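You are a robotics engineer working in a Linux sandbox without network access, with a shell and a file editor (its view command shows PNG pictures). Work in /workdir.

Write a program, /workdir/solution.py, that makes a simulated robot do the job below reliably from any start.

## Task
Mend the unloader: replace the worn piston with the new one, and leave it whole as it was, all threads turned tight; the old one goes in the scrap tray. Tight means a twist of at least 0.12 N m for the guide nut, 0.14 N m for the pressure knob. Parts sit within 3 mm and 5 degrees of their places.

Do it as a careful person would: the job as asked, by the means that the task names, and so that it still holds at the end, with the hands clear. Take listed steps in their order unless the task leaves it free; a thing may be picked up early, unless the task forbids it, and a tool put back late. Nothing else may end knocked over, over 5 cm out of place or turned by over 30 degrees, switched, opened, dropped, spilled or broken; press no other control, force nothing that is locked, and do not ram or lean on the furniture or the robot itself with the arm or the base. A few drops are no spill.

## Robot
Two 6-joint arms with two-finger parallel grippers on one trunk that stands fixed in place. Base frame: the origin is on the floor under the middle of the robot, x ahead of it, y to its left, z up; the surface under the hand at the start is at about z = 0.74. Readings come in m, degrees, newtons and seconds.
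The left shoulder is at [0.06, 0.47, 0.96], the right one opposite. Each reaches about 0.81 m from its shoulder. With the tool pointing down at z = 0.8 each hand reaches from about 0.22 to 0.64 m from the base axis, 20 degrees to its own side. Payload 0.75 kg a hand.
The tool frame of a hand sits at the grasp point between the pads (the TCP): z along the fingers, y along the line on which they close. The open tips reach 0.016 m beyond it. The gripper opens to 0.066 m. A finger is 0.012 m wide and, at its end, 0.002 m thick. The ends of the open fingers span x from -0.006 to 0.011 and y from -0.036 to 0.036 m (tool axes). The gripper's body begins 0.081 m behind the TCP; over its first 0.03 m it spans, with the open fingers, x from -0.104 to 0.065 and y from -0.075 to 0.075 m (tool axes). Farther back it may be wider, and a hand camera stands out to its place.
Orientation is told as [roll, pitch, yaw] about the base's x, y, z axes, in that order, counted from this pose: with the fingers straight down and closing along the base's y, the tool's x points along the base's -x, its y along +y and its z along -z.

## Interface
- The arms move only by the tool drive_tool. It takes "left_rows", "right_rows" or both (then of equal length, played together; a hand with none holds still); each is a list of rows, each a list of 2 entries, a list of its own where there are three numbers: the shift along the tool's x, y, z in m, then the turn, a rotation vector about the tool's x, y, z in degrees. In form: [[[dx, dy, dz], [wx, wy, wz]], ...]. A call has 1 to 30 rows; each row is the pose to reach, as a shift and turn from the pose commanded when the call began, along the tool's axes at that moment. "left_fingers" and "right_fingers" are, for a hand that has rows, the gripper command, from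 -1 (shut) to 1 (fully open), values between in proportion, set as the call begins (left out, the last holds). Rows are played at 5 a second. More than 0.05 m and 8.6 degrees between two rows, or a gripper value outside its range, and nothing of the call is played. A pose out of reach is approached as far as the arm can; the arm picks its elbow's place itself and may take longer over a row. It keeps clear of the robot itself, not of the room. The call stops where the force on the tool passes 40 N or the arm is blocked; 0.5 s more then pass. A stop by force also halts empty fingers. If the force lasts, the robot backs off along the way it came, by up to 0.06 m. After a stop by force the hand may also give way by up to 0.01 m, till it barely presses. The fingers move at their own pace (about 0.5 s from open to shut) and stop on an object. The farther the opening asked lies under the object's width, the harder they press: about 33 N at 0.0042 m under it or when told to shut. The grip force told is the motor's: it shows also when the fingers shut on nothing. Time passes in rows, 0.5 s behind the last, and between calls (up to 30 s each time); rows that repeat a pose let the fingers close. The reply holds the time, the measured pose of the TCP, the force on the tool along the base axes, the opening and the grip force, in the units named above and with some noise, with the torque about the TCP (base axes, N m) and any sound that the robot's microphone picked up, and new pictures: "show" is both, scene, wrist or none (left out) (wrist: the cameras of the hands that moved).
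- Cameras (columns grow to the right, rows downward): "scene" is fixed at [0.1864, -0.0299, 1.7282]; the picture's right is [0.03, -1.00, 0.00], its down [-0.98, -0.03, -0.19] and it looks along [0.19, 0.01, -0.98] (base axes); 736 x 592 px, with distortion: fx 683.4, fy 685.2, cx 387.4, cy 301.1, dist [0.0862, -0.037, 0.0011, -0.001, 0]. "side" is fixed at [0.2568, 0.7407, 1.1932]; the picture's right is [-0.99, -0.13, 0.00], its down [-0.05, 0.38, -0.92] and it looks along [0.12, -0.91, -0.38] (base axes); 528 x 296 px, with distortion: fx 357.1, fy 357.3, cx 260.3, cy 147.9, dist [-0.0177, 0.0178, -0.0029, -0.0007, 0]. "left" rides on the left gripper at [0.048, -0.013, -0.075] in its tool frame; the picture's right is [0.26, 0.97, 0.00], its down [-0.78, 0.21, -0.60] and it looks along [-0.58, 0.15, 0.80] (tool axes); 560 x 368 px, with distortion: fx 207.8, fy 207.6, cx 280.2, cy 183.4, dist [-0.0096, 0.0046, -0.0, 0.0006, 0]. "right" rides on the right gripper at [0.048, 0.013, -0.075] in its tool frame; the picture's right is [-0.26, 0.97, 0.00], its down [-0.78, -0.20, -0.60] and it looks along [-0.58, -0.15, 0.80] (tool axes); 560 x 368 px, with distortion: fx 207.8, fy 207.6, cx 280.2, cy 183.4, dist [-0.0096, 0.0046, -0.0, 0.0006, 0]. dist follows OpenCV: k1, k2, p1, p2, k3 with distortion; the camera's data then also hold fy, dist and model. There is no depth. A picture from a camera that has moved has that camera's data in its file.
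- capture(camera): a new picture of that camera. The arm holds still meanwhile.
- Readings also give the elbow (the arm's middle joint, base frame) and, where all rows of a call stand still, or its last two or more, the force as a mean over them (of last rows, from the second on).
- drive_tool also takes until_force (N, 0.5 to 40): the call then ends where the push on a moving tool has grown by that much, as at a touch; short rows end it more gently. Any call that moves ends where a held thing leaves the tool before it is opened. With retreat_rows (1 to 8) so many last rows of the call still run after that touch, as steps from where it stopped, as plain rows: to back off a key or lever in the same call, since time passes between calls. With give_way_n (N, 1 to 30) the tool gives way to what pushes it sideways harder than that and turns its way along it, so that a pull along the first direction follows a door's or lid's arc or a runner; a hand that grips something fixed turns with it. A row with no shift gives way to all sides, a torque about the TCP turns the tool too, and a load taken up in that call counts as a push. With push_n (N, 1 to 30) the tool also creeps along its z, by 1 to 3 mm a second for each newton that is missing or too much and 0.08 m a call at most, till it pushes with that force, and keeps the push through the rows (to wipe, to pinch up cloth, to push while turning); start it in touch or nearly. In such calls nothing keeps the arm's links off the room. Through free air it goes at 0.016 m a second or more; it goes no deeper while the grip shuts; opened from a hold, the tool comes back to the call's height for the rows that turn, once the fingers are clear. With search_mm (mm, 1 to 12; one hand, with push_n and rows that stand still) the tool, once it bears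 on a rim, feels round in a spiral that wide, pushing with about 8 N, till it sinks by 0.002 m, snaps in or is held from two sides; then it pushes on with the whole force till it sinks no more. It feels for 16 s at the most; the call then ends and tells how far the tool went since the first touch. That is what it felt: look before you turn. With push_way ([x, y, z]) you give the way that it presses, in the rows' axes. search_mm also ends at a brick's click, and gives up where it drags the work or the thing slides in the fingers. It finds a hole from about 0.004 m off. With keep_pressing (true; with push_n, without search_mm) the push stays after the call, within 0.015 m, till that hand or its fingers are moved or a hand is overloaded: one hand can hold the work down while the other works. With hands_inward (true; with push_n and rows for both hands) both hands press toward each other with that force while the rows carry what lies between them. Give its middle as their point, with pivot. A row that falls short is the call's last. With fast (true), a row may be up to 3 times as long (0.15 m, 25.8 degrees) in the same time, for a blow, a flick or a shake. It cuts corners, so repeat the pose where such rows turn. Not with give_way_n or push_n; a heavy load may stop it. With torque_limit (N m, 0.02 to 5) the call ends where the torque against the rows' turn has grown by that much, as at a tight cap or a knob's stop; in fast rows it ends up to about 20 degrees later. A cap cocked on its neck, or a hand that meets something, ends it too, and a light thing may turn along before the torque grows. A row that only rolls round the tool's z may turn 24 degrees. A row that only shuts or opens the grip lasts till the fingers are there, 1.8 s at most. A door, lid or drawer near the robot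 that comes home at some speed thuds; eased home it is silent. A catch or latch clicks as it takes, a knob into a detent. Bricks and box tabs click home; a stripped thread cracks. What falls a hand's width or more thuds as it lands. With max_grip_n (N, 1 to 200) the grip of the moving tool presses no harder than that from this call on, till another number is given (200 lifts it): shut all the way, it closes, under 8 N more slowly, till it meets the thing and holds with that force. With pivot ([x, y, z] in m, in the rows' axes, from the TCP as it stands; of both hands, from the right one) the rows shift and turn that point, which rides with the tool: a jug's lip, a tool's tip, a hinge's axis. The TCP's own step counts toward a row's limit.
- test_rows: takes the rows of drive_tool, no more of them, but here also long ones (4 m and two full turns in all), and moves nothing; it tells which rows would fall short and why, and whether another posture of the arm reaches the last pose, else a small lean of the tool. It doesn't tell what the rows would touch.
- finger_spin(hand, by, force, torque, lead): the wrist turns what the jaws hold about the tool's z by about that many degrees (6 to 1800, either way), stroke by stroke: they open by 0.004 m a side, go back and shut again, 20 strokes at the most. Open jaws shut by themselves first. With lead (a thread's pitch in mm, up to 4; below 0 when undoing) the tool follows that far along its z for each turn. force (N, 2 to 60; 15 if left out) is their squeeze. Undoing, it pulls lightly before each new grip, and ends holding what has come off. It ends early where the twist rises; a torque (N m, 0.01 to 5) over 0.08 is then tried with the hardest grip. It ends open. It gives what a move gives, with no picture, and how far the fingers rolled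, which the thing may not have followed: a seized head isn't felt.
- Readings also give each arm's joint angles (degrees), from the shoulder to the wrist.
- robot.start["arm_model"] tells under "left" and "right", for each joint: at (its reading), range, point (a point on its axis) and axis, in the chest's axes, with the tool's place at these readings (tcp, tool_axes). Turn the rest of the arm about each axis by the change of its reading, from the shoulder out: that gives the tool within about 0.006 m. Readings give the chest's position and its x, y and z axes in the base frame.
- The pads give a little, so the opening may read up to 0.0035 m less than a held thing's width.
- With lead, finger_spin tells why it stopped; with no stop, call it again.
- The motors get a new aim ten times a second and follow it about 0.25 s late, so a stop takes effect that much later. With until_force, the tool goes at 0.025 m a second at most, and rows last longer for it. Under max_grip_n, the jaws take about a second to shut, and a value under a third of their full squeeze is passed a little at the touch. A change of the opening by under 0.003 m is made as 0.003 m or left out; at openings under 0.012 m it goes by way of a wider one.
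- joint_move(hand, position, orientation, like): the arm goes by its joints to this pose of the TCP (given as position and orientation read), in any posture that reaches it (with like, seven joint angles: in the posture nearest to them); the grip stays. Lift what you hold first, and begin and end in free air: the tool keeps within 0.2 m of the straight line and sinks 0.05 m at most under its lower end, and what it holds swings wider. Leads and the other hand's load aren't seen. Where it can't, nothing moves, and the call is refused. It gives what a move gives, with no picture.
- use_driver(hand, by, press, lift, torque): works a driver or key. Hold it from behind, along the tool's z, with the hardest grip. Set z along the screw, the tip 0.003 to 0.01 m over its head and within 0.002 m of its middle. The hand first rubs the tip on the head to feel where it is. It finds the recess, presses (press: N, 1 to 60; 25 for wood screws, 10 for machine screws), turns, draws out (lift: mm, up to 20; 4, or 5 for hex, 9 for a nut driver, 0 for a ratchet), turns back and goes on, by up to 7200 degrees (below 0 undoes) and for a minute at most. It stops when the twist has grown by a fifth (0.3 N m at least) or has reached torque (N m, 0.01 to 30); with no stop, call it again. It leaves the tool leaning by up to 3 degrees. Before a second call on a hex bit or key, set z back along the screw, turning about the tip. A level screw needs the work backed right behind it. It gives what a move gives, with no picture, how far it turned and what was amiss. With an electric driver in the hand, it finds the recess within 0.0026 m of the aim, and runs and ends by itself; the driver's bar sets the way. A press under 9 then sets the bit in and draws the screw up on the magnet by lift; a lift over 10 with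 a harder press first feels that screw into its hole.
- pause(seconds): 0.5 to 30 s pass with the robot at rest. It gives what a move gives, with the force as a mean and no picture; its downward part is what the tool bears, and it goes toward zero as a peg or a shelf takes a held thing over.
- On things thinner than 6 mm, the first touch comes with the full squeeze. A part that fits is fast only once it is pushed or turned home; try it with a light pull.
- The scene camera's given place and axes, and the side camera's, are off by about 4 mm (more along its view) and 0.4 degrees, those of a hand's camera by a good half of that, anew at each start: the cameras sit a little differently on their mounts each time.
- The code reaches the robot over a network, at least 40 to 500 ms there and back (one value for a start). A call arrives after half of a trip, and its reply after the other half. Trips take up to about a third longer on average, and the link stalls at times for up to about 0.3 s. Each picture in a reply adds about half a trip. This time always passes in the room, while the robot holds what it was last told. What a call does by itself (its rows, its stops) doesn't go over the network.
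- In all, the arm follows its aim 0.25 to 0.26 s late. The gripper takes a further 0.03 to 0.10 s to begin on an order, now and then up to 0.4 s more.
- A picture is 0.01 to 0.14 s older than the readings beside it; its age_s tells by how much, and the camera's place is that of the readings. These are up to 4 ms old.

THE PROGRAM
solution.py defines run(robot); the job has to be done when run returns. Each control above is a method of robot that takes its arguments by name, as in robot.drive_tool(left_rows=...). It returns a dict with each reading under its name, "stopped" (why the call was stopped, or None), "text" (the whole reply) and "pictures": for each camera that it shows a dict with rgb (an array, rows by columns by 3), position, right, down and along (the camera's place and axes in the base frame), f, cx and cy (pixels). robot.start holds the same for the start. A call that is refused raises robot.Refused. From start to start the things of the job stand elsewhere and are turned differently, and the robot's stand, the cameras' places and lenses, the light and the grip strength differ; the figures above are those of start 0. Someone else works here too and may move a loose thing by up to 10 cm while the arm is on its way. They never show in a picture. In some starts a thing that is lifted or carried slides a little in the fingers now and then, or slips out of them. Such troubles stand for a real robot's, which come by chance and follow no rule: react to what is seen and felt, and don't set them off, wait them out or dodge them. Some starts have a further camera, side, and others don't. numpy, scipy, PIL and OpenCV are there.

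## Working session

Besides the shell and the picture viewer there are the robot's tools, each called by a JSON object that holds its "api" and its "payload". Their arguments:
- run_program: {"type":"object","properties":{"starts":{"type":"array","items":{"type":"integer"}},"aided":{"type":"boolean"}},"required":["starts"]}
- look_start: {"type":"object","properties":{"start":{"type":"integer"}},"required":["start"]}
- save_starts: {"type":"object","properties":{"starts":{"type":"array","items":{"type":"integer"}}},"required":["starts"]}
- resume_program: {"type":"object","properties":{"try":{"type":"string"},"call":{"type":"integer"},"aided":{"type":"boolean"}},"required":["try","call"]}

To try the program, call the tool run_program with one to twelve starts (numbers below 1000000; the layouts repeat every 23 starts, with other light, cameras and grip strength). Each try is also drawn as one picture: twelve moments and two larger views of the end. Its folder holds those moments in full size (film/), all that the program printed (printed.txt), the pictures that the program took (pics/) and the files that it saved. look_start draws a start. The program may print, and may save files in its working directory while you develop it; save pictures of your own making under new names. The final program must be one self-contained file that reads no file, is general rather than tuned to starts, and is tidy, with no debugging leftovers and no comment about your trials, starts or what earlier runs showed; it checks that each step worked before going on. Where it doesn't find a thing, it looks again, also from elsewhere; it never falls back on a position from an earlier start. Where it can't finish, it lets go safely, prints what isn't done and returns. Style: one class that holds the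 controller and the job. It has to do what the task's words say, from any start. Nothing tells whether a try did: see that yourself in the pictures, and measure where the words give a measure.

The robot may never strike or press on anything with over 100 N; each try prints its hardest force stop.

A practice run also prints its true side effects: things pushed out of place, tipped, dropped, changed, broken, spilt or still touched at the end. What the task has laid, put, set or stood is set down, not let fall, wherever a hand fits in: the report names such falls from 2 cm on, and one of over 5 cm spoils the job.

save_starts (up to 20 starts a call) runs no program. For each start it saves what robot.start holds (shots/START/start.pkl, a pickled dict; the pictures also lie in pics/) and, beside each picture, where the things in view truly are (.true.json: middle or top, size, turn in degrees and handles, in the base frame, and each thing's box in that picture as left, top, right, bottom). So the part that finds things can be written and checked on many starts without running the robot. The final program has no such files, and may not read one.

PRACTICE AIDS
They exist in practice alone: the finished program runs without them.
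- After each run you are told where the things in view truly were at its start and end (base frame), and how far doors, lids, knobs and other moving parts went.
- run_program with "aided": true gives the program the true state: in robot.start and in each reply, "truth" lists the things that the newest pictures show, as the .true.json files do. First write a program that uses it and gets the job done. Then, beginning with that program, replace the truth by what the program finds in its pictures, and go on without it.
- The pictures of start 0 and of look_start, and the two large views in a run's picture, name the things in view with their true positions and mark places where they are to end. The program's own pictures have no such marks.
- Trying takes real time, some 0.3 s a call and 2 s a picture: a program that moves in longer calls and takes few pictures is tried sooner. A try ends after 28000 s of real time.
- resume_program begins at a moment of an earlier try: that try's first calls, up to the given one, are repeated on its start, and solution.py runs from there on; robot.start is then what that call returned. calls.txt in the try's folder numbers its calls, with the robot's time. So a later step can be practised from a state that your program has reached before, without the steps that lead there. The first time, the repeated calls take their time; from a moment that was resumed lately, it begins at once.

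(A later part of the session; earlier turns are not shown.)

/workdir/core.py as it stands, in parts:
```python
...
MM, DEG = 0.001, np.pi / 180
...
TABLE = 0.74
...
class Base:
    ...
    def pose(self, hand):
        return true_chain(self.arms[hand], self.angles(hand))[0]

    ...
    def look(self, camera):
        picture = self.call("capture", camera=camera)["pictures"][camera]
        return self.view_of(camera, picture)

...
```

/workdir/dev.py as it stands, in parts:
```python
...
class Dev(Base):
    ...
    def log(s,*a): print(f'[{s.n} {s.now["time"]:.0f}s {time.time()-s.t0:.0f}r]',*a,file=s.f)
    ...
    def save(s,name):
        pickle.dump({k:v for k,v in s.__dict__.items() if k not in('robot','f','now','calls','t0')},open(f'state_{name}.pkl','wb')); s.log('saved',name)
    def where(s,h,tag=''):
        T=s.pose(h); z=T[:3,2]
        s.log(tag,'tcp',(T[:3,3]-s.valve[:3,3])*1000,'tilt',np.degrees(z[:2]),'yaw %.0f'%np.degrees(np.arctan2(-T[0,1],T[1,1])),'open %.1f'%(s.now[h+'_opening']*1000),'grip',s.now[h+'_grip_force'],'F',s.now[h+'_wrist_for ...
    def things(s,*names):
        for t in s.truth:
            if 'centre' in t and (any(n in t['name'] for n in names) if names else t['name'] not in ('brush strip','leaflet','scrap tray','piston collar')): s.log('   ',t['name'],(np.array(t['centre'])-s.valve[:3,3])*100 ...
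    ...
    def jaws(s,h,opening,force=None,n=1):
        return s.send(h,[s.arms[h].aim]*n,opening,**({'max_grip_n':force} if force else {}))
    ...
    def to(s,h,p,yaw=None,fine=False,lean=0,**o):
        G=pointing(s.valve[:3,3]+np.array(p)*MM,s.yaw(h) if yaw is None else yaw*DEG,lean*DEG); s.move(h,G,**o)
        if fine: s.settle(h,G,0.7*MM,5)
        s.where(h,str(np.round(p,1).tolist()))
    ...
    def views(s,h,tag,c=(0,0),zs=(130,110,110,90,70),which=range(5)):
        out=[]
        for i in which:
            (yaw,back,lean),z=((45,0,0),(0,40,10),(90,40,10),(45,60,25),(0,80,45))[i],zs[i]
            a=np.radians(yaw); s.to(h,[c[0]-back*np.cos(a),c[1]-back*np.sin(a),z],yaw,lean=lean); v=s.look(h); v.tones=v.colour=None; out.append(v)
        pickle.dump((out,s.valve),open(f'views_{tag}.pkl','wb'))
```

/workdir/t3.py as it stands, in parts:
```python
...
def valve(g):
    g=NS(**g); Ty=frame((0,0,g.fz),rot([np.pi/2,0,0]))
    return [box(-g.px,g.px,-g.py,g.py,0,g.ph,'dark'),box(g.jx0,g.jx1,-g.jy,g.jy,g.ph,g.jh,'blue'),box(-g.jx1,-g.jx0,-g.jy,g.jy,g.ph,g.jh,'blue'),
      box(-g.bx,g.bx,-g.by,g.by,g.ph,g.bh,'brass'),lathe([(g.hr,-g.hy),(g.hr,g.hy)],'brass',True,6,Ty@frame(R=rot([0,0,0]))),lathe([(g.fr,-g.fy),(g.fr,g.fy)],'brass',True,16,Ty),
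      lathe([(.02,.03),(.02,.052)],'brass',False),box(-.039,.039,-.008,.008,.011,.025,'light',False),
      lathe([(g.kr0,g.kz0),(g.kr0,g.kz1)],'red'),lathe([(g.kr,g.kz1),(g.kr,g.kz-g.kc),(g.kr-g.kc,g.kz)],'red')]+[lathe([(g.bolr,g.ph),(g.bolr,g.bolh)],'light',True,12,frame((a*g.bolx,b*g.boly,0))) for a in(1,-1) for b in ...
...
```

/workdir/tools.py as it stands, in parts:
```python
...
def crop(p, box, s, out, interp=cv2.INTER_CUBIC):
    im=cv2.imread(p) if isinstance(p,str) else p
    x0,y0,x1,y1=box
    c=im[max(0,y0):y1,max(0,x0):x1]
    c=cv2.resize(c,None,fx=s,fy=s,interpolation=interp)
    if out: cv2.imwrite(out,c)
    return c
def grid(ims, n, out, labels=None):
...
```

```bash
cd /workdir; cut -c1-230 runs/012_start0/dev.txt | grep -v collar
```

```text
[141 184s 4r] [0, 0, 130] tcp [  0.54   2.81 131.85] tilt [-0.05 -0.03] yaw 60 open 44.0 grip 0.1 F [-8.8, -9.0, -1.2] M [0.16, -0.08, 0.03] elbow 51
[147 194s 15r] [0, 0, 85] tcp [ 0.32 -0.29 84.62] tilt [ 0.19 -0.01] yaw -119 open 44.0 grip 0.1 F [4.4, 3.0, -0.5] M [-0.03, 0.04, 0.03] elbow 57
[148 196s 17r] shut tcp [-0.19 -0.21 84.73] tilt [ 0.09 -0.06] yaw -119 open 23.4 grip 19.1 F [-3.0, -3.6, 0.1] M [0.2, -0.19, 0.0] elbow 57
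[149 199s 24r] rolled tcp [-0.73  0.76 85.67] tilt [-0.14  0.19] yaw -180 open 23.2 grip 18.7 F [-0.8, -1.3, 0.8] M [0.07, -0.15, -0.01] elbow 56
[150 199s 26r]     guide nut [ 0.  0. 71.] [0.024, 0.028, 0.017] yaw -150.0 tilt 0 [0.803, 0.82]
[150 199s 26r]     worn piston [ 0.  0. 72.] [0.017, 0.017, 0.064] yaw -90.0 tilt 0 [0.78, 0.844]
[151 201s 29r] pull tcp [-1.01  0.62 86.66] tilt [-0.27  0.04] yaw -180 open 23.2 grip 18.0 F [7.5, 7.9, -1.1] M [-0.26, 0.27, -0.06] elbow 56
[152 202s 32r] relax tcp [-1.01  0.72 86.66] tilt [-0.25  0.12] yaw -180 open 23.2 grip 19.3 F [-6.2, -5.9, -4.0] M [0.17, -0.2, 0.03] elbow 56
[153 204s 35r] open tcp [-1.03  0.56 86.55] tilt [-0.24  0.09] yaw -180 open 40.2 grip 0.1 F [2.5, 1.8, 0.1] M [-0.06, 0.04, 0.01] elbow 56
[156 210s 42r] [0.0, 0.0, 85.0] tcp [-0.19  0.49 85.22] tilt [0.03 0.01] yaw -119 open 40.2 grip 0.0 F [-2.0, -2.3, 0.1] M [0.08, -0.09, 0.02] elbow 56
[157 212s 45r] shut tcp [ 0.04  0.42 85.33] tilt [0.07 0.02] yaw -119 open 23.2 grip 18.2 F [-3.2, -3.9, 0.6] M [0.11, -0.05, 0.04] elbow 56
[158 216s 51r] rolled tcp [-0.19  0.7  85.87] tilt [0.02 0.13] yaw 180 open 23.2 grip 18.1 F [7.4, 7.4, 3.5] M [-0.17, 0.14, 0.02] elbow 56
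[159 216s 52r]     guide nut [ 0.  0. 72.] [0.024, 0.028, 0.017] yaw 149.0 tilt 0 [0.804, 0.821]
[159 216s 52r]     worn piston [ 0.  0. 72.] [0.017, 0.017, 0.064] yaw -90.0 tilt 0 [0.78, 0.844]
[160 217s 55r] pull tcp [-0.37  0.7  85.95] tilt [0.03 0.15] yaw -180 open 23.2 grip 18.1 F [1.4, 1.7, -6.8] M [0.16, -0.15, -0.02] elbow 56
[161 219s 58r] relax tcp [-0.28  0.69 85.95] tilt [0.03 0.16] yaw -180 open 23.2 grip 18.1 F [-2.7, -1.9, 0.4] M [-0.01, 0.11, -0.01] elbow 56
[162 219s 59r] open tcp [-0.19  0.68 86.05] tilt [0.04 0.17] yaw -180 open 40.2 grip 0.1 F [-2.7, -2.4, -1.2] M [0.1, -0.08, -0.03] elbow 56
[164 224s 64r] [0.0, 0.0, 86.0] tcp [ 0.19 -0.59 85.11] tilt [ 0.14 -0.1 ] yaw -120 open 40.2 grip 0.0 F [5.9, 7.0, 1.1] M [-0.14, 0.2, 0.02] elbow 57
[165 226s 66r] shut tcp [-0.1  -0.46 85.11] tilt [ 0.13 -0.11] yaw -120 open 23.4 grip 17.8 F [1.6, 2.2, -0.2] M [0.02, 0.01, 0.02] elbow 57
[166 229s 72r] rolled tcp [-0.63  0.79 86.05] tilt [-0.1   0.16] yaw 180 open 23.4 grip 17.4 F [-4.9, -5.1, 0.5] M [0.2, -0.08, -0.02] elbow 56
[167 229s 73r]     guide nut [ 0.  0. 73.] [0.024, 0.028, 0.017] yaw 89.0 tilt 0 [0.805, 0.822]
[167 229s 73r]     worn piston [ 0.  0. 72.] [0.017, 0.017, 0.064] yaw -90.0 tilt 0 [0.78, 0.844]
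[168 230s 75r] pull tcp [-0.95  0.68 86.55] tilt [-0.2   0.05] yaw -180 open 23.4 grip 17.5 F [0.8, -1.1, -5.5] M [-0.02, -0.15, 0.08] elbow 56
[169 232s 78r] relax tcp [-0.84  0.67 86.54] tilt [-0.14  0.08] yaw 180 open 23.4 grip 17.5 F [-9.2, -9.9, -2.4] M [0.17, -0.2, -0.01] elbow 56
[170 234s 80r] open tcp [-0.84  0.69 86.52] tilt [-0.11  0.09] yaw 180 open 40.2 grip 0.2 F [2.7, 1.7, 0.0] M [-0.06, 0.04, -0.04] elbow 56
[173 240s 87r] [0.0, 0.0, 87.0] tcp [ 0.29 -0.28 86.91] tilt [ 0.05 -0.07] yaw -120 open 40.2 grip 0.1 F [2.3, 0.9, -0.6] M [-0.08, 0.23, -0.02] elbow 56
[174 241s 89r] shut tcp [ 0.32  0.9  86.78] tilt [0.16 0.21] yaw -120 open 23.4 grip 17.8 F [1.7, 2.5, 0.7] M [0.0, 0.02, 0.01] elbow 56
[175 245s 95r] rolled tcp [ 0.62  0.73 88.16] tilt [0.04 0.24] yaw 180 open 23.4 grip 17.9 F [3.1, 4.2, 1.3] M [-0.18, 0.18, -0.04] elbow 56
[176 245s 96r]     guide nut [ 0.  0. 75.] [0.024, 0.028, 0.017] yaw 29.0 tilt 0 [0.806, 0.823]
[176 245s 96r]     worn piston [ 0.  0. 72.] [0.017, 0.017, 0.064] yaw -90.0 tilt 0 [0.78, 0.844]
[177 246s 98r] pull tcp [ 0.2   1.08 90.97] tilt [-0.14  0.25] yaw 180 open 23.4 grip 18.3 F [-0.1, -0.6, -2.0] M [0.06, -0.11, 0.02] elbow 56
[177 246s 98r] saved e
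[178 249s 104r] [0, 0, 140] tcp [  0.57  -0.54 140.01] tilt [ 0.11 -0.1 ] yaw 180 open 23.4 grip 17.5 F [-8.7, -8.4, -2.8] M [0.14, -0.18, 0.05] elbow 52
[180 249s 107r]     guide nut [  0.  -1. 126.] [0.024, 0.028, 0.017] yaw 29.0 tilt 0 [0.858, 0.875]
[180 249s 107r]     worn piston [ 0.  0. 72.] [0.017, 0.017, 0.064] yaw -90.0 tilt 0 [0.78, 0.844]
[182 254s 114r] [-60, -90, 140] tcp [-59.67 -90.07 140.97] tilt [0.23 0.41] yaw 47 open 23.2 grip 17.9 F [5.0, 4.7, 0.6] M [-0.19, 0.14, -0.01] elbow 91
[184 258s 120r] [-60, -90, 35] tcp [-59.38 -90.24  34.54] tilt [-0.06 -0.08] yaw 47 open 23.2 grip 18.2 F [0.6, -0.2, -0.3] M [-0.03, -0.02, 0.04] elbow 95
[185 258s 121r]     guide nut [-60. -91.  18.] [0.024, 0.028, 0.017] yaw -103.0 tilt 7 [0.747, 0.769]
[186 259s 123r] [-60, -90, 26] tcp [-59.35 -89.65  26.17] tilt [-0.16 -0.05] yaw 47 open 23.2 grip 18.0 F [-5.6, -5.4, 1.2] M [-0.08, 0.02, 0.0] elbow 95
[187 261s 125r] [-60, -90, 22] tcp [-57.52 -88.16  25.69] tilt [0.28 0.39] yaw 47 open 23.2 grip 18.6 F [-5.4, -5.3, 4.9] M [0.17, -0.16, -0.04] elbow 95
[188 262s 127r] [-60, -90, 18] tcp [-57.78 -88.23  24.06] tilt [0.33 0.23] yaw 46 open 23.2 grip 17.7 F [-3.5, -4.1, 9.5] M [-0.12, -0.02, 0.06] elbow 95
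[189 264s 128r] [-60, -90, 15] tcp [-56.68 -86.95  22.61] tilt [0.37 0.5 ] yaw 46 open 23.2 grip 18.3 F [-7.4, -7.4, 10.9] M [0.1, -0.12, -0.02] elbow 95
[190 264s 130r]     guide nut [-58. -87.   8.] [0.024, 0.028, 0.017] yaw -104.0 tilt 0 [0.74, 0.757]
[191 265s 131r] [-60, -90, 22] tcp [-58.74 -88.45  23.03] tilt [ 0.12 -0.04] yaw 46 open 23.2 grip 17.8 F [3.2, 2.0, -1.5] M [-0.21, 0.16, 0.01] elbow 95
[193 269s 134r] [-60, -90, 70] tcp [-60.53 -88.64  69.22] tilt [-0.1   0.14] yaw 46 open 44.2 grip 0.1 F [0.0, 0.1, -0.3] M [0.0, 0.09, -0.04] elbow 95
[194 269s 135r]     guide nut [-59. -89.   8.] [0.024, 0.028, 0.017] yaw -104.0 tilt 0 [0.74, 0.757]
[195 272s 136r] [-60, -90, 140] tcp [-58.9  -90.48 141.71] tilt [0.13 0.06] yaw 46 open 44.2 grip 0.0 F [4.1, 3.8, 0.4] M [-0.19, 0.14, -0.01] elbow 91
[196 274s 138r] [0.0, 0.0, 130.0] tcp [  0.01   1.29 127.99] tilt [-0.25 -0.3 ] yaw 45 open 44.2 grip 0.1 F [-5.9, -6.0, -2.0] M [0.12, -0.11, 0.01] elbow 52
[198 276s 140r] [-42.4, -42.4, 90.0] tcp [-42.14 -40.73  91.35] tilt [17.46 17.34] yaw 45 open 44.2 grip 0.1 F [1.8, 1.6, 0.8] M [0.01, 0.07, -0.03] elbow 105
[200 279s 143r] [-80.0, 0.0, 70.0] tcp [-80.01  -1.61  68.68] tilt [40.47  0.09] yaw 0 open 44.2 grip 0.1 F [-2.6, -5.9, 0.5] M [0.05, 0.0, 0.11] elbow 100
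[202 283s 147r] [-40, -40, 140] tcp [-40.81 -39.7  140.37] tilt [-0.25 -0.02] yaw 45 open 44.2 grip 0.2 F [-3.7, -3.6, -0.2] M [0.11, -0.22, 0.02] elbow 75
[202 283s 147r] saved f
[205 288s 150r] [0, 0, 130] tcp [  0.26  -0.39 129.44] tilt [ 0.04 -0.13] yaw 45 open 29.2 grip 0.1 F [-0.5, -1.6, -0.5] M [0.02, 0.11, 0.0] elbow 53
[207 291s 152r] [0, 0, 100] tcp [ -0.55   0.16 101.02] tilt [-0.21 -0.21] yaw 45 open 29.2 grip 0.1 F [-1.8, -3.3, 0.8] M [-0.12, 0.17, 0.0] elbow 55
[208 293s 153r] shut tcp [  0.43   1.22 100.46] tilt [0.09 0.1 ] yaw 45 open 8.6 grip 33.2 F [-1.3, -1.2, -0.6] M [0.15, -0.17, 0.0] elbow 55
[210 294s 156r] [0, 0, 105] tcp [  0.1    0.57 105.84] tilt [-0.04 -0.02] yaw 45 open 8.6 grip 32.8 F [-8.1, -8.1, -1.3] M [0.13, -0.13, 0.02] elbow 55
[211 296s 158r] [0, 0, 110] tcp [ -0.2    0.39 107.02] tilt [-0.17 -0.16] yaw 45 open 8.6 grip 33.0 F [0.5, 0.3, -0.1] M [-0.14, 0.16, -0.03] elbow 54
[212 298s 159r] [0, 0, 115] tcp [ -0.26   0.31 108.43] tilt [-0.05 -0.04] yaw 45 open 8.6 grip 32.8 F [11.1, 12.1, -1.5] M [-0.06, 0.12, 0.0] elbow 55
[213 299s 161r] [0, 0, 120] tcp [ -0.56   0.26 117.93] tilt [-0.12 -0.09] yaw 45 open 8.6 grip 33.1 F [-2.0, -3.1, -1.1] M [-0.04, 0.09, 0.0] elbow 54
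[214 301s 162r] [0, 0, 125] tcp [ -0.01   0.81 122.71] tilt [-0.15 -0.13] yaw 45 open 8.6 grip 33.1 F [5.9, 6.9, 1.3] M [-0.21, 0.23, -0.05] elbow 53
[215 303s 163r] [0, 0, 130] tcp [  0.16   0.75 127.74] tilt [0.04 0.07] yaw 45 open 8.6 grip 33.1 F [-1.9, -1.9, -1.9] M [0.12, -0.12, -0.02] elbow 53
[216 306s 165r] [0, 0, 150] tcp [  0.21   0.81 147.16] tilt [-0.02  0.02] yaw 45 open 8.6 grip 32.5 F [0.9, -0.1, -1.1] M [0.15, -0.14, 0.01] elbow 50
[218 306s 167r]     worn piston [ -1.  -1. 119.] [0.017, 0.017, 0.064] yaw -91.0 tilt 2 [0.826, 0.891]
[218 306s 167r] saved g
```

```bash
cd /workdir; python -c "
from tools import *
import glob
fs=sorted(glob.glob('runs/012_start0/pics/*_right.png'))[4:]
grid([crop(f,(170,60,390,280),2.2,None) for f in fs],4,'v/a.png',[f[-13:] for f in fs])
"
```

```text
(no output)
```

View /workdir/v/a.png

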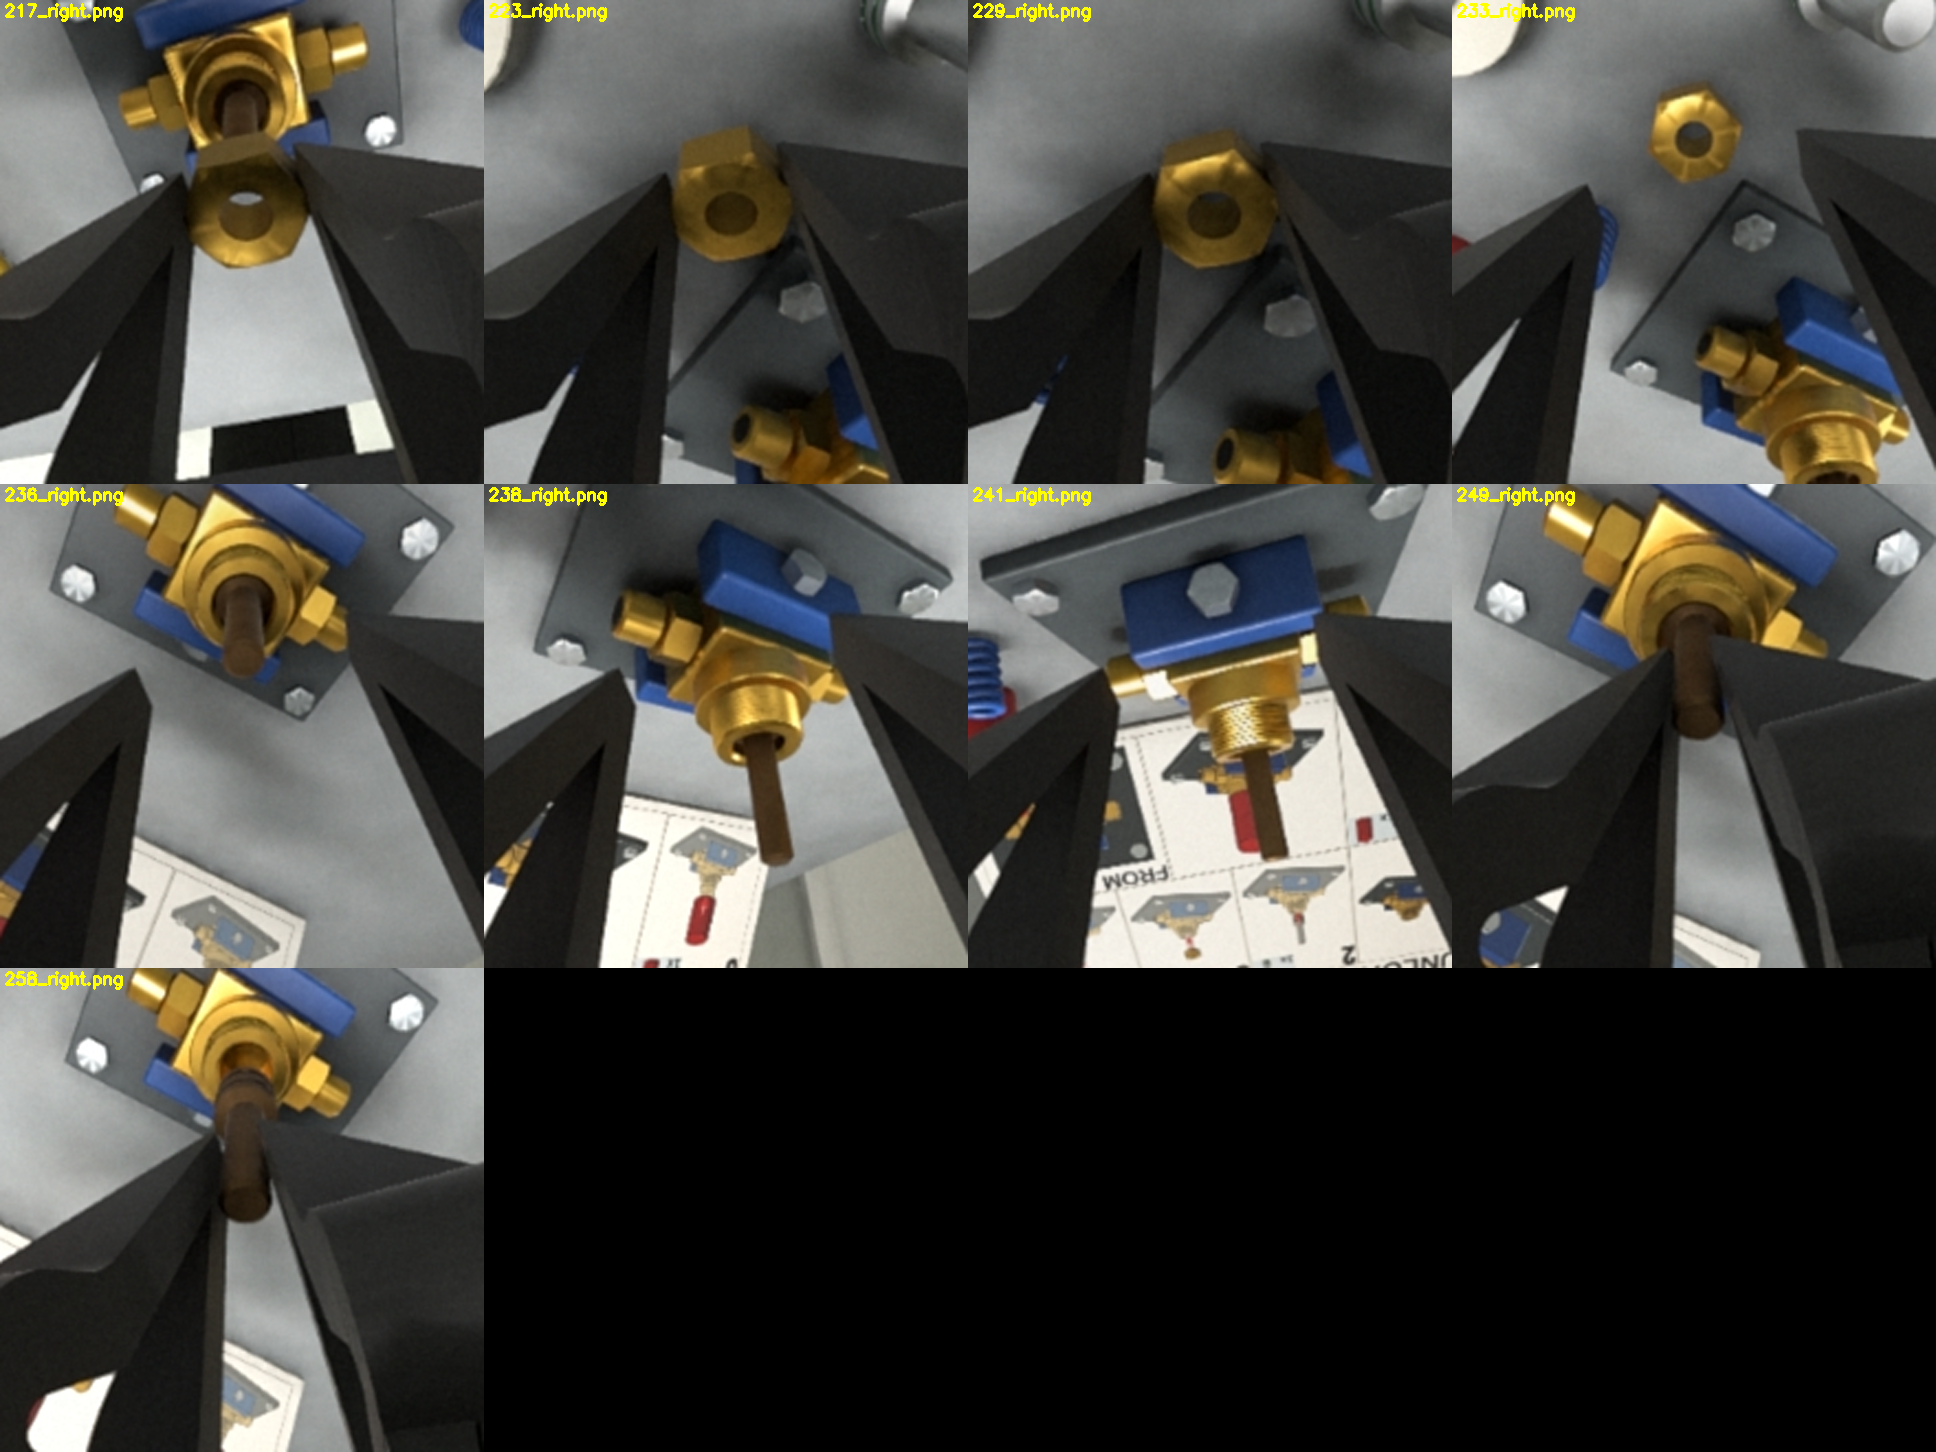

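```bash
cd /workdir; cat > solution.py <<'EOF'
import sys; sys.path.insert(0,'/workdir')
from dev import *
def run(robot):
    s=Dev(robot,'/workdir/runs/012_start0/state_g.pkl'); h='right'; k=s.valve[:3,3]
    s.to(h,[-130,0,147]); s.look(h); s.things('worn')
    for z in (70,62,58,55): s.to(h,[-130,0,z],free=z>62)
    s.look(h); s.things('worn'); s.jaws(h,0.03); s.to(h,[-130,0,130]); s.things('worn')
    s.views(h,'bore',zs=(100,90,90,90,70),which=(0,1,2))
    s.to(h,[-108,-80,130],45)
    out=[]
    for p,yaw,lean in (([-108,-80,90],45,0),([-120,-120,80],75,30),([-118,-140,60],80,50)):
        s.to(h,p,yaw,lean=lean); v=s.look(h); v.tones=v.colour=None; out.append(v)
    pickle.dump((out,s.valve),open('views_new.pkl','wb')); s.things('new','nut')
    s.to(h,[-118,-120,120],45); s.to(h,[-108,-80,100],45,True); s.to(h,[-108,-80,58],45,True,pace=0.01); s.look(h)
    s.jaws(h,0,33); s.where(h,'shut'); s.look(h); P=s.pose(h)
    s.to(h,[-108,-80,140]); s.look(h); s.things('new'); s.to(h,[0,0,135],None,True); s.look(h); s.things('new'); s.save('h')
    z0=(P[2,3]-TABLE)*1000
    for r in (0,1.5,3):
        for a in ((45,) if r==0 else (45,135,225,315)):
            x,y=r*np.cos(a*DEG),r*np.sin(a*DEG); s.log('---',r,a)
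            s.to(h,[x,y,z0+68],45,True); s.to(h,[x,y,z0+56],45,pace=0.004,free=False); s.look(h); s.things('new')
            s.to(h,[x,y,z0+72],45)
    s.save('i')
EOF
```

```text
(no output)
```

{"api": "resume_program", "payload": {"try": "012_start0", "call": 218, "aided": true}}

```text
start 0: the program ran to its end; ended at 433 s after 90 calls; force stops 0; side effects: ul piston is still touched; picture: runs/013_start0/film.png
truly, at the start (base frame, m): new piston middle [0.332, -0.15, 0.772], turned -164.0 degrees; pressure knob middle [0.44, -0.07, 0.825], turned -90.0 degrees; scrap tray top [0.385, 0.146, 0.744], turned -81.0 degrees; scrap tray middle [0.385, 0.146, 0.753], turned -81.0 degrees; piston collar middle [0.38, -0.235, 0.747], turned -90.0 degrees; brush strip middle [0.41, -0.412, 0.758], turned 0.0 degrees; brush strip middle [0.41, -0.462, 0.758], turned 0.0 degrees; brush strip middle [0.41, -0.512, 0.758], turned 0.0 degrees; leaflet middle [0.699, -0.127, 0.873], turned -98.0 degrees; brush strip middle [0.41, -0.562, 0.758], turned 0.0 degrees
truly, at the end (base frame, m): new piston middle [0.441, -0.073, 0.846], turned -167.0 degrees; valve spring middle [0.431, -0.171, 0.756], turned -90.0 degrees; guide nut middle [0.381, -0.158, 0.748], turned -104.0 degrees; pressure knob middle [0.482, -0.209, 0.773], turned -146.0 degrees; worn piston middle [0.309, -0.066, 0.772], turned -91.0 degrees; scrap tray top [0.385, 0.146, 0.744], turned -81.0 degrees; piston collar middle [0.38, -0.235, 0.747], turned -90.0 degrees; scrap tray middle [0.385, 0.146, 0.753], turned -81.0 degrees; leaflet middle [0.699, -0.127, 0.873], turned -98.0 degrees; brush strip middle [0.41, -0.412, 0.758], turned 0.0 degrees; brush strip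 middle [0.41, -0.462, 0.758], turned 0.0 degrees; brush strip middle [0.41, -0.512, 0.758], turned 0.0 degrees
```

```bash
cd /workdir; cut -c1-200 runs/013_start0/dev.txt | grep -v collar
```

```text
[219 309s 2r] [-130, 0, 147] tcp [-127.24    0.29  145.36] tilt [ 0.27 -0.09] yaw 45 open 8.6 grip 32.5 F [0.0, -0.4, -1.6] M [0.2, -0.05, 0.04] elbow 82
[220 309s 3r]     worn piston [-127.    1.  114.] [0.017, 0.017, 0.064] yaw -91.0 tilt 1 [0.822, 0.887]
[221 311s 5r] [-130, 0, 70] tcp [-131.04    0.24   71.16] tilt [0.21 0.06] yaw 45 open 8.6 grip 33.1 F [-1.7, -2.6, 0.3] M [0.1, -0.14, 0.07] elbow 87
[222 312s 6r] [-130, 0, 62] tcp [-131.88    1.27   63.41] tilt [-0.12  0.16] yaw 45 open 8.6 grip 32.7 F [-2.7, -3.9, -0.3] M [0.23, -0.11, -0.02] elbow 87
[223 314s 8r] [-130, 0, 58] tcp [-130.68    2.84   62.96] tilt [0.27 0.65] yaw 45 open 8.6 grip 32.9 F [-2.5, -4.8, 3.1] M [0.28, -0.22, 0.03] elbow 87
[224 315s 9r] [-130, 0, 55] tcp [-130.28    3.13   62.86] tilt [0.36 0.76] yaw 45 open 8.6 grip 32.7 F [0.9, 1.6, 9.2] M [-0.21, 0.21, -0.03] elbow 87
[225 315s 10r]     worn piston [-131.    4.   32.] [0.017, 0.017, 0.064] yaw -91.0 tilt 1 [0.74, 0.804]
[227 319s 12r] [-130, 0, 130] tcp [-131.84   -0.55  129.49] tilt [-0.11  0.03] yaw 45 open 29.6 grip 0.1 F [-1.0, -0.7, -0.5] M [-0.1, -0.03, 0.04] elbow 84
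[227 319s 12r]     worn piston [-131.    4.   32.] [0.017, 0.017, 0.064] yaw -91.0 tilt 0 [0.74, 0.804]
[228 322s 13r] [0.0, 0.0, 100.0] tcp [ -0.38   0.4  100.74] tilt [-0.18 -0.04] yaw 45 open 29.6 grip 0.0 F [0.0, 1.6, 0.5] M [-0.14, 0.15, -0.01] elbow 55
[230 325s 16r] [-40.0, 0.0, 90.0] tcp [-40.57   1.04  90.55] tilt [9.99 0.06] yaw -0 open 29.6 grip 0.1 F [-0.8, -0.1, -0.6] M [-0.05, 0.06, -0.04] elbow 76
[232 329s 19r] [-0.0, -40.0, 90.0] tcp [ -1.67 -40.5   89.86] tilt [-0.5  10.15] yaw 90 open 29.6 grip 0.0 F [-7.1, -4.9, -0.9] M [0.11, -0.24, -0.05] elbow 77
[234 332s 22r] [-108, -80, 130] tcp [-106.21  -79.81  129.76] tilt [ 0.42 -0.14] yaw 45 open 29.6 grip 0.0 F [0.0, 0.8, -0.1] M [-0.07, -0.05, 0.05] elbow 99
[235 334s 23r] [-108, -80, 90] tcp [-108.83  -80.74   89.58] tilt [0.13 0.19] yaw 45 open 29.6 grip 0.2 F [-3.7, -3.6, 0.6] M [0.05, -0.14, 0.04] elbow 102
[237 337s 26r] [-120, -120, 80] tcp [-119.36 -117.47   81.07] tilt [ 7.31 28.  ] yaw 75 open 29.6 grip 0.1 F [0.9, 0.1, -2.0] M [-0.01, -0.06, -0.04] elbow 131
[239 339s 28r] [-118, -140, 60] tcp [-118.56 -139.4    61.57] tilt [ 7.79 43.39] yaw 80 open 29.6 grip 0.0 F [0.1, -0.8, -1.5] M [0.13, -0.01, 0.12] elbow 140
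[240 339s 29r]     new piston [-108.  -80.   32.] [0.017, 0.017, 0.064] yaw -164.0 tilt 0 [0.74, 0.804]
[240 339s 29r]     guide nut [-59. -88.   8.] [0.024, 0.028, 0.017] yaw -104.0 tilt 0 [0.74, 0.757]
[241 343s 32r] [-118, -120, 120] tcp [-117.53 -121.36  119.12] tilt [ 0.42 -0.48] yaw 45 open 29.6 grip 0.0 F [-4.1, -4.6, 0.1] M [0.16, -0.05, -0.06] elbow 109
[243 346s 34r] [-108, -80, 100] tcp [-108.27  -80.07  100.46] tilt [0.16 0.15] yaw 45 open 29.6 grip 0.1 F [-3.9, -2.4, -0.4] M [0.05, -0.11, 0.06] elbow 101
[246 351s 38r] [-108, -80, 58] tcp [-107.96  -80.12   58.52] tilt [-0.14 -0.25] yaw 45 open 29.6 grip 0.0 F [-1.1, -0.4, 0.0] M [0.09, 0.03, -0.01] elbow 102
[248 352s 40r] shut tcp [-107.86  -80.13   58.61] tilt [-0.11 -0.27] yaw 45 open 8.8 grip 33.3 F [0.4, 1.0, -0.7] M [-0.11, 0.12, 0.01] elbow 102
[250 355s 44r] [-108, -80, 140] tcp [-109.21  -80.39  137.98] tilt [-0.36 -0.25] yaw 45 open 8.8 grip 32.7 F [0.8, 0.7, -1.7] M [0.02, -0.01, -0.03] elbow 98
[251 355s 45r]     new piston [-109.  -80.  112.] [0.017, 0.017, 0.064] yaw -163.0 tilt 1 [0.82, 0.884]
[256 363s 53r] [0, 0, 135] tcp [  0.31   0.05 134.72] tilt [-0.06 -0.04] yaw 45 open 8.8 grip 33.5 F [-3.2, -3.6, -1.1] M [0.17, -0.1, 0.01] elbow 52
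[257 363s 54r]     new piston [  1.   0. 109.] [0.017, 0.017, 0.064] yaw -163.0 tilt 0 [0.817, 0.881]
[257 363s 54r] saved h
[257 363s 54r] --- 0 45
[261 369s 61r] [0.0, 0.0, 126.6] tcp [  0.52  -0.12 127.18] tilt [0.17 0.21] yaw 45 open 8.8 grip 33.1 F [-0.5, -2.6, -0.8] M [0.12, -0.07, 0.01] elbow 54
[262 371s 63r] [0.0, 0.0, 114.6] tcp [ -0.99  -0.17 114.44] tilt [-0.02  0.01] yaw 45 open 8.8 grip 32.9 F [-0.7, -1.5, -0.7] M [0.0, 0.04, 0.01] elbow 55
[263 371s 64r]     new piston [ 0.  0. 89.] [0.017, 0.017, 0.064] yaw -164.0 tilt 0 [0.797, 0.861]
[264 373s 66r] [0.0, 0.0, 130.6] tcp [ -0.95  -0.36 128.31] tilt [-0.2  -0.32] yaw 45 open 8.8 grip 33.2 F [-5.0, -5.1, -2.8] M [0.13, -0.12, 0.02] elbow 53
[264 373s 66r] --- 1.5 45
[265 374s 68r] [1.1, 1.1, 126.6] tcp [  0.81   1.38 127.94] tilt [0.12 0.02] yaw 45 open 8.8 grip 32.6 F [4.0, 4.5, -0.3] M [-0.06, 0.11, -0.06] elbow 52
[266 377s 70r] [1.1, 1.1, 114.6] tcp [  0.2    0.22 114.6 ] tilt [-0.17 -0.28] yaw 45 open 8.8 grip 32.9 F [-5.7, -6.5, -2.3] M [0.24, -0.09, -0.01] elbow 54
[267 377s 71r]     new piston [ 0.  0. 89.] [0.017, 0.017, 0.064] yaw -164.0 tilt 1 [0.797, 0.861]
[268 378s 73r] [1.1, 1.1, 130.6] tcp [ -1.17   0.51 127.53] tilt [-0.25 -0.07] yaw 45 open 8.8 grip 33.2 F [10.5, 11.0, -0.4] M [-0.1, 0.12, 0.02] elbow 53
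[268 378s 73r] --- 1.5 135
[270 381s 75r] [-1.1, 1.1, 126.6] tcp [ -0.67   0.91 126.94] tilt [-0.03  0.  ] yaw 45 open 8.8 grip 33.1 F [7.6, 7.4, -0.4] M [-0.16, 0.21, 0.01] elbow 53
[271 383s 78r] [-1.1, 1.1, 114.6] tcp [ -0.49   0.53 114.83] tilt [ 0.04 -0.07] yaw 45 open 8.8 grip 32.7 F [-1.3, -0.8, -0.9] M [0.21, -0.18, 0.0] elbow 54
[272 383s 79r]     new piston [ 0.  0. 89.] [0.017, 0.017, 0.064] yaw -164.0 tilt 1 [0.797, 0.861]
[273 385s 80r] [-1.1, 1.1, 130.6] tcp [ -1.59  -0.92 129.45] tilt [0.13 0.02] yaw 45 open 8.8 grip 32.9 F [9.4, 9.0, -0.6] M [-0.15, 0.14, -0.03] elbow 54
[273 385s 80r] --- 1.5 225
[279 394s 89r] [-1.1, -1.1, 126.6] tcp [ -0.49  -0.53 126.48] tilt [0.07 0.24] yaw 45 open 8.8 grip 33.0 F [0.4, 1.5, 0.2] M [0.02, -0.05, -0.02] elbow 54
[280 396s 91r] [-1.1, -1.1, 114.6] tcp [ -0.88  -0.88 114.37] tilt [-0.04  0.14] yaw 45 open 8.8 grip 32.8 F [4.1, 4.9, 0.7] M [-0.15, 0.13, -0.01] elbow 55
[281 396s 93r]     new piston [ 0. -1. 89.] [0.017, 0.017, 0.064] yaw -166.0 tilt 1 [0.796, 0.861]
[282 397s 94r] [-1.1, -1.1, 130.6] tcp [ -1.19  -1.61 128.59] tilt [-0.07 -0.33] yaw 45 open 8.8 grip 32.6 F [6.1, 7.5, -0.2] M [-0.12, 0.17, 0.0] elbow 54
[282 397s 94r] --- 1.5 315
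[283 399s 96r] [1.1, -1.1, 126.6] tcp [  1.16  -0.98 127.72] tilt [-0.    0.02] yaw 45 open 8.8 grip 33.0 F [-2.8, -3.2, -0.9] M [0.02, -0.1, 0.0] elbow 53
[284 401s 99r] [1.1, -1.1, 114.6] tcp [ -0.41  -0.27 115.93] tilt [-0.28 -0.13] yaw 45 open 8.8 grip 32.8 F [-8.5, -8.6, -1.3] M [0.21, -0.15, 0.02] elbow 54
[285 401s 100r]     new piston [ 0.  0. 90.] [0.017, 0.017, 0.064] yaw -166.0 tilt 1 [0.798, 0.862]
[286 403s 102r] [1.1, -1.1, 130.6] tcp [  2.28  -3.28 128.5 ] tilt [-0.   -0.13] yaw 45 open 8.8 grip 32.6 F [8.1, 8.8, 0.2] M [-0.23, 0.14, 0.03] elbow 53
[286 403s 102r] --- 3 45
[292 411s 112r] [2.1, 2.1, 126.6] tcp [  1.72   2.48 126.62] tilt [0.05 0.1 ] yaw 45 open 8.8 grip 33.3 F [7.5, 9.0, -0.2] M [-0.18, 0.15, -0.05] elbow 52
[293 414s 114r] [2.1, 2.1, 114.6] tcp [  3.46   3.81 123.47] tilt [0.45 0.51] yaw 45 open 8.8 grip 32.8 F [4.0, 4.0, 6.5] M [-0.24, 0.19, 0.0] elbow 52
[294 414s 116r]     new piston [ 4.  4. 98.] [0.017, 0.017, 0.064] yaw -166.0 tilt 2 [0.806, 0.87]
[295 415s 118r] [2.1, 2.1, 130.6] tcp [  1.73   2.18 128.04] tilt [-0.11 -0.06] yaw 45 open 8.8 grip 33.2 F [8.7, 8.8, -0.3] M [-0.12, 0.16, 0.0] elbow 51
[295 415s 118r] --- 3 135
[297 418s 122r] [-2.1, 2.1, 126.6] tcp [ -1.72   2.1  127.46] tilt [0.06 0.08] yaw 45 open 8.8 grip 32.9 F [-2.1, -2.9, -2.0] M [0.17, -0.12, -0.02] elbow 53
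[298 420s 124r] [-2.1, 2.1, 114.6] tcp [ -0.49   0.25 114.11] tilt [-0.02 -0.14] yaw 45 open 8.8 grip 32.6 F [6.4, 7.0, 0.5] M [-0.18, 0.24, 0.01] elbow 54
[299 420s 125r]     new piston [ 0.  0. 88.] [0.017, 0.017, 0.064] yaw -166.0 tilt 1 [0.796, 0.86]
[300 422s 126r] [-2.1, 2.1, 130.6] tcp [ -1.08   0.86 130.95] tilt [-0.06  0.06] yaw 45 open 8.8 grip 32.7 F [-4.7, -5.4, -2.6] M [0.13, -0.11, 0.01] elbow 53
[300 422s 126r] --- 3 225
[301 423s 128r] [-2.1, -2.1, 126.6] tcp [ -1.96  -1.59 126.54] tilt [0.26 0.02] yaw 45 open 8.8 grip 33.0 F [9.1, 8.3, 1.1] M [-0.17, 0.19, 0.0] elbow 55
[302 426s 130r] [-2.1, -2.1, 114.6] tcp [ -1.57  -1.22 119.19] tilt [0.26 0.31] yaw 45 open 8.8 grip 33.1 F [3.2, 3.9, 0.5] M [-0.13, 0.14, -0.06] elbow 56
[303 426s 131r]     new piston [-1. -1. 93.] [0.017, 0.017, 0.064] yaw -167.0 tilt 2 [0.8, 0.865]
[304 427s 133r] [-2.1, -2.1, 130.6] tcp [ -1.2   -0.74 129.44] tilt [0.01 0.04] yaw 45 open 8.8 grip 32.6 F [8.2, 8.4, 0.1] M [-0.13, 0.18, 0.0] elbow 54
[304 427s 133r] --- 3 315
[305 429s 135r] [2.1, -2.1, 126.6] tcp [  2.57  -2.1  127.63] tilt [-0.03 -0.01] yaw 45 open 8.8 grip 33.3 F [-3.4, -3.1, -2.1] M [0.19, -0.11, 0.06] elbow 53
[306 431s 137r] [2.1, -2.1, 114.6] tcp [  3.08  -0.71 123.59] tilt [0.41 0.45] yaw 45 open 8.8 grip 32.9 F [-8.8, -10.1, 0.5] M [0.24, -0.14, 0.0] elbow 54
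[307 431s 139r]     new piston [ 4. -1. 98.] [0.017, 0.017, 0.064] yaw -167.0 tilt 0 [0.806, 0.87]
[308 433s 140r] [2.1, -2.1, 130.6] tcp [  0.99  -2.92 131.63] tilt [-0.1  -0.06] yaw 45 open 8.8 grip 32.6 F [3.0, 2.0, -0.5] M [-0.15, 0.14, 0.0] elbow 53
[308 433s 140r] saved i
```

```bash
cd /workdir; cat > solution.py <<'EOF'
import sys; sys.path.insert(0,'/workdir')
from dev import *
def run(robot):
    s=Dev(robot,'/workdir/runs/013_start0/state_i.pkl'); h='right'; k=s.valve[:3,3]; z0=58.6
    s.to(h,[0,0,z0+68],45,True)
    for z in (56,48,43,38,34): s.to(h,[0,0,z0+z],45,pace=0.004,free=False)
    s.look(h); s.things('new'); s.to(h,[0,0,z0+40],free=False); s.jaws(h,0.03); s.to(h,[0,0,135]); s.look(h); s.things('new')
    s.jaws(h,0.04); s.to(h,[-59,-88,135],46); s.to(h,[-59,-88,60],46); s.look(h); s.to(h,[-59,-88,23],46,True,pace=0.01); s.jaws(h,0,33); s.where(h,'shut'); s.look(h); s.things('nut')
    z0=(s.pose(h)[2,3]-TABLE)*1000
    s.to(h,[-59,-88,140]); s.look(h); s.things('nut'); s.to(h,[0,0,z0+110],None,True); s.look(h); s.things('nut'); s.save('j')
    for r in (0,1.5,3):
        for a in ((45,) if r==0 else (45,135,225,315)):
            x,y=r*np.cos(a*DEG),r*np.sin(a*DEG); s.log('---',r,a)
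            s.to(h,[x,y,z0+108],46,True); s.to(h,[x,y,z0+96],46,pace=0.004,free=False); s.look(h); s.things('new','nut')
            s.to(h,[x,y,z0+112],46)
    s.save('k')
EOF
```

```text
(no output)
```

{"api": "resume_program", "payload": {"try": "013_start0", "call": 308, "aided": true}}

```text
start 0: the program ran to its end; ended at 566 s after 96 calls; force stops 0; side effects: ul guide is still touched; picture: runs/014_start0/film.png
truly, at the start (base frame, m): new piston middle [0.332, -0.15, 0.772], turned -164.0 degrees; pressure knob middle [0.44, -0.07, 0.825], turned -90.0 degrees; scrap tray top [0.385, 0.146, 0.744], turned -81.0 degrees; scrap tray middle [0.385, 0.146, 0.753], turned -81.0 degrees; piston collar middle [0.38, -0.235, 0.747], turned -90.0 degrees; brush strip middle [0.41, -0.412, 0.758], turned 0.0 degrees; brush strip middle [0.41, -0.462, 0.758], turned 0.0 degrees; brush strip middle [0.41, -0.512, 0.758], turned 0.0 degrees; leaflet middle [0.699, -0.127, 0.873], turned -98.0 degrees; brush strip middle [0.41, -0.562, 0.758], turned 0.0 degrees
truly, at the end (base frame, m): new piston middle [0.44, -0.07, 0.812], turned -169.0 degrees; valve spring middle [0.431, -0.171, 0.756], turned -90.0 degrees; guide nut middle [0.442, -0.073, 0.862], turned -104.0 degrees; pressure knob middle [0.482, -0.209, 0.773], turned -146.0 degrees; worn piston middle [0.309, -0.066, 0.772], turned -91.0 degrees; scrap tray top [0.385, 0.146, 0.744], turned -81.0 degrees; piston collar middle [0.38, -0.235, 0.747], turned -90.0 degrees; leaflet middle [0.699, -0.127, 0.873], turned -98.0 degrees; scrap tray middle [0.385, 0.146, 0.753], turned -81.0 degrees; brush strip middle [0.41, -0.412, 0.758], turned 0.0 degrees; brush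 strip middle [0.41, -0.462, 0.758], turned 0.0 degrees
```

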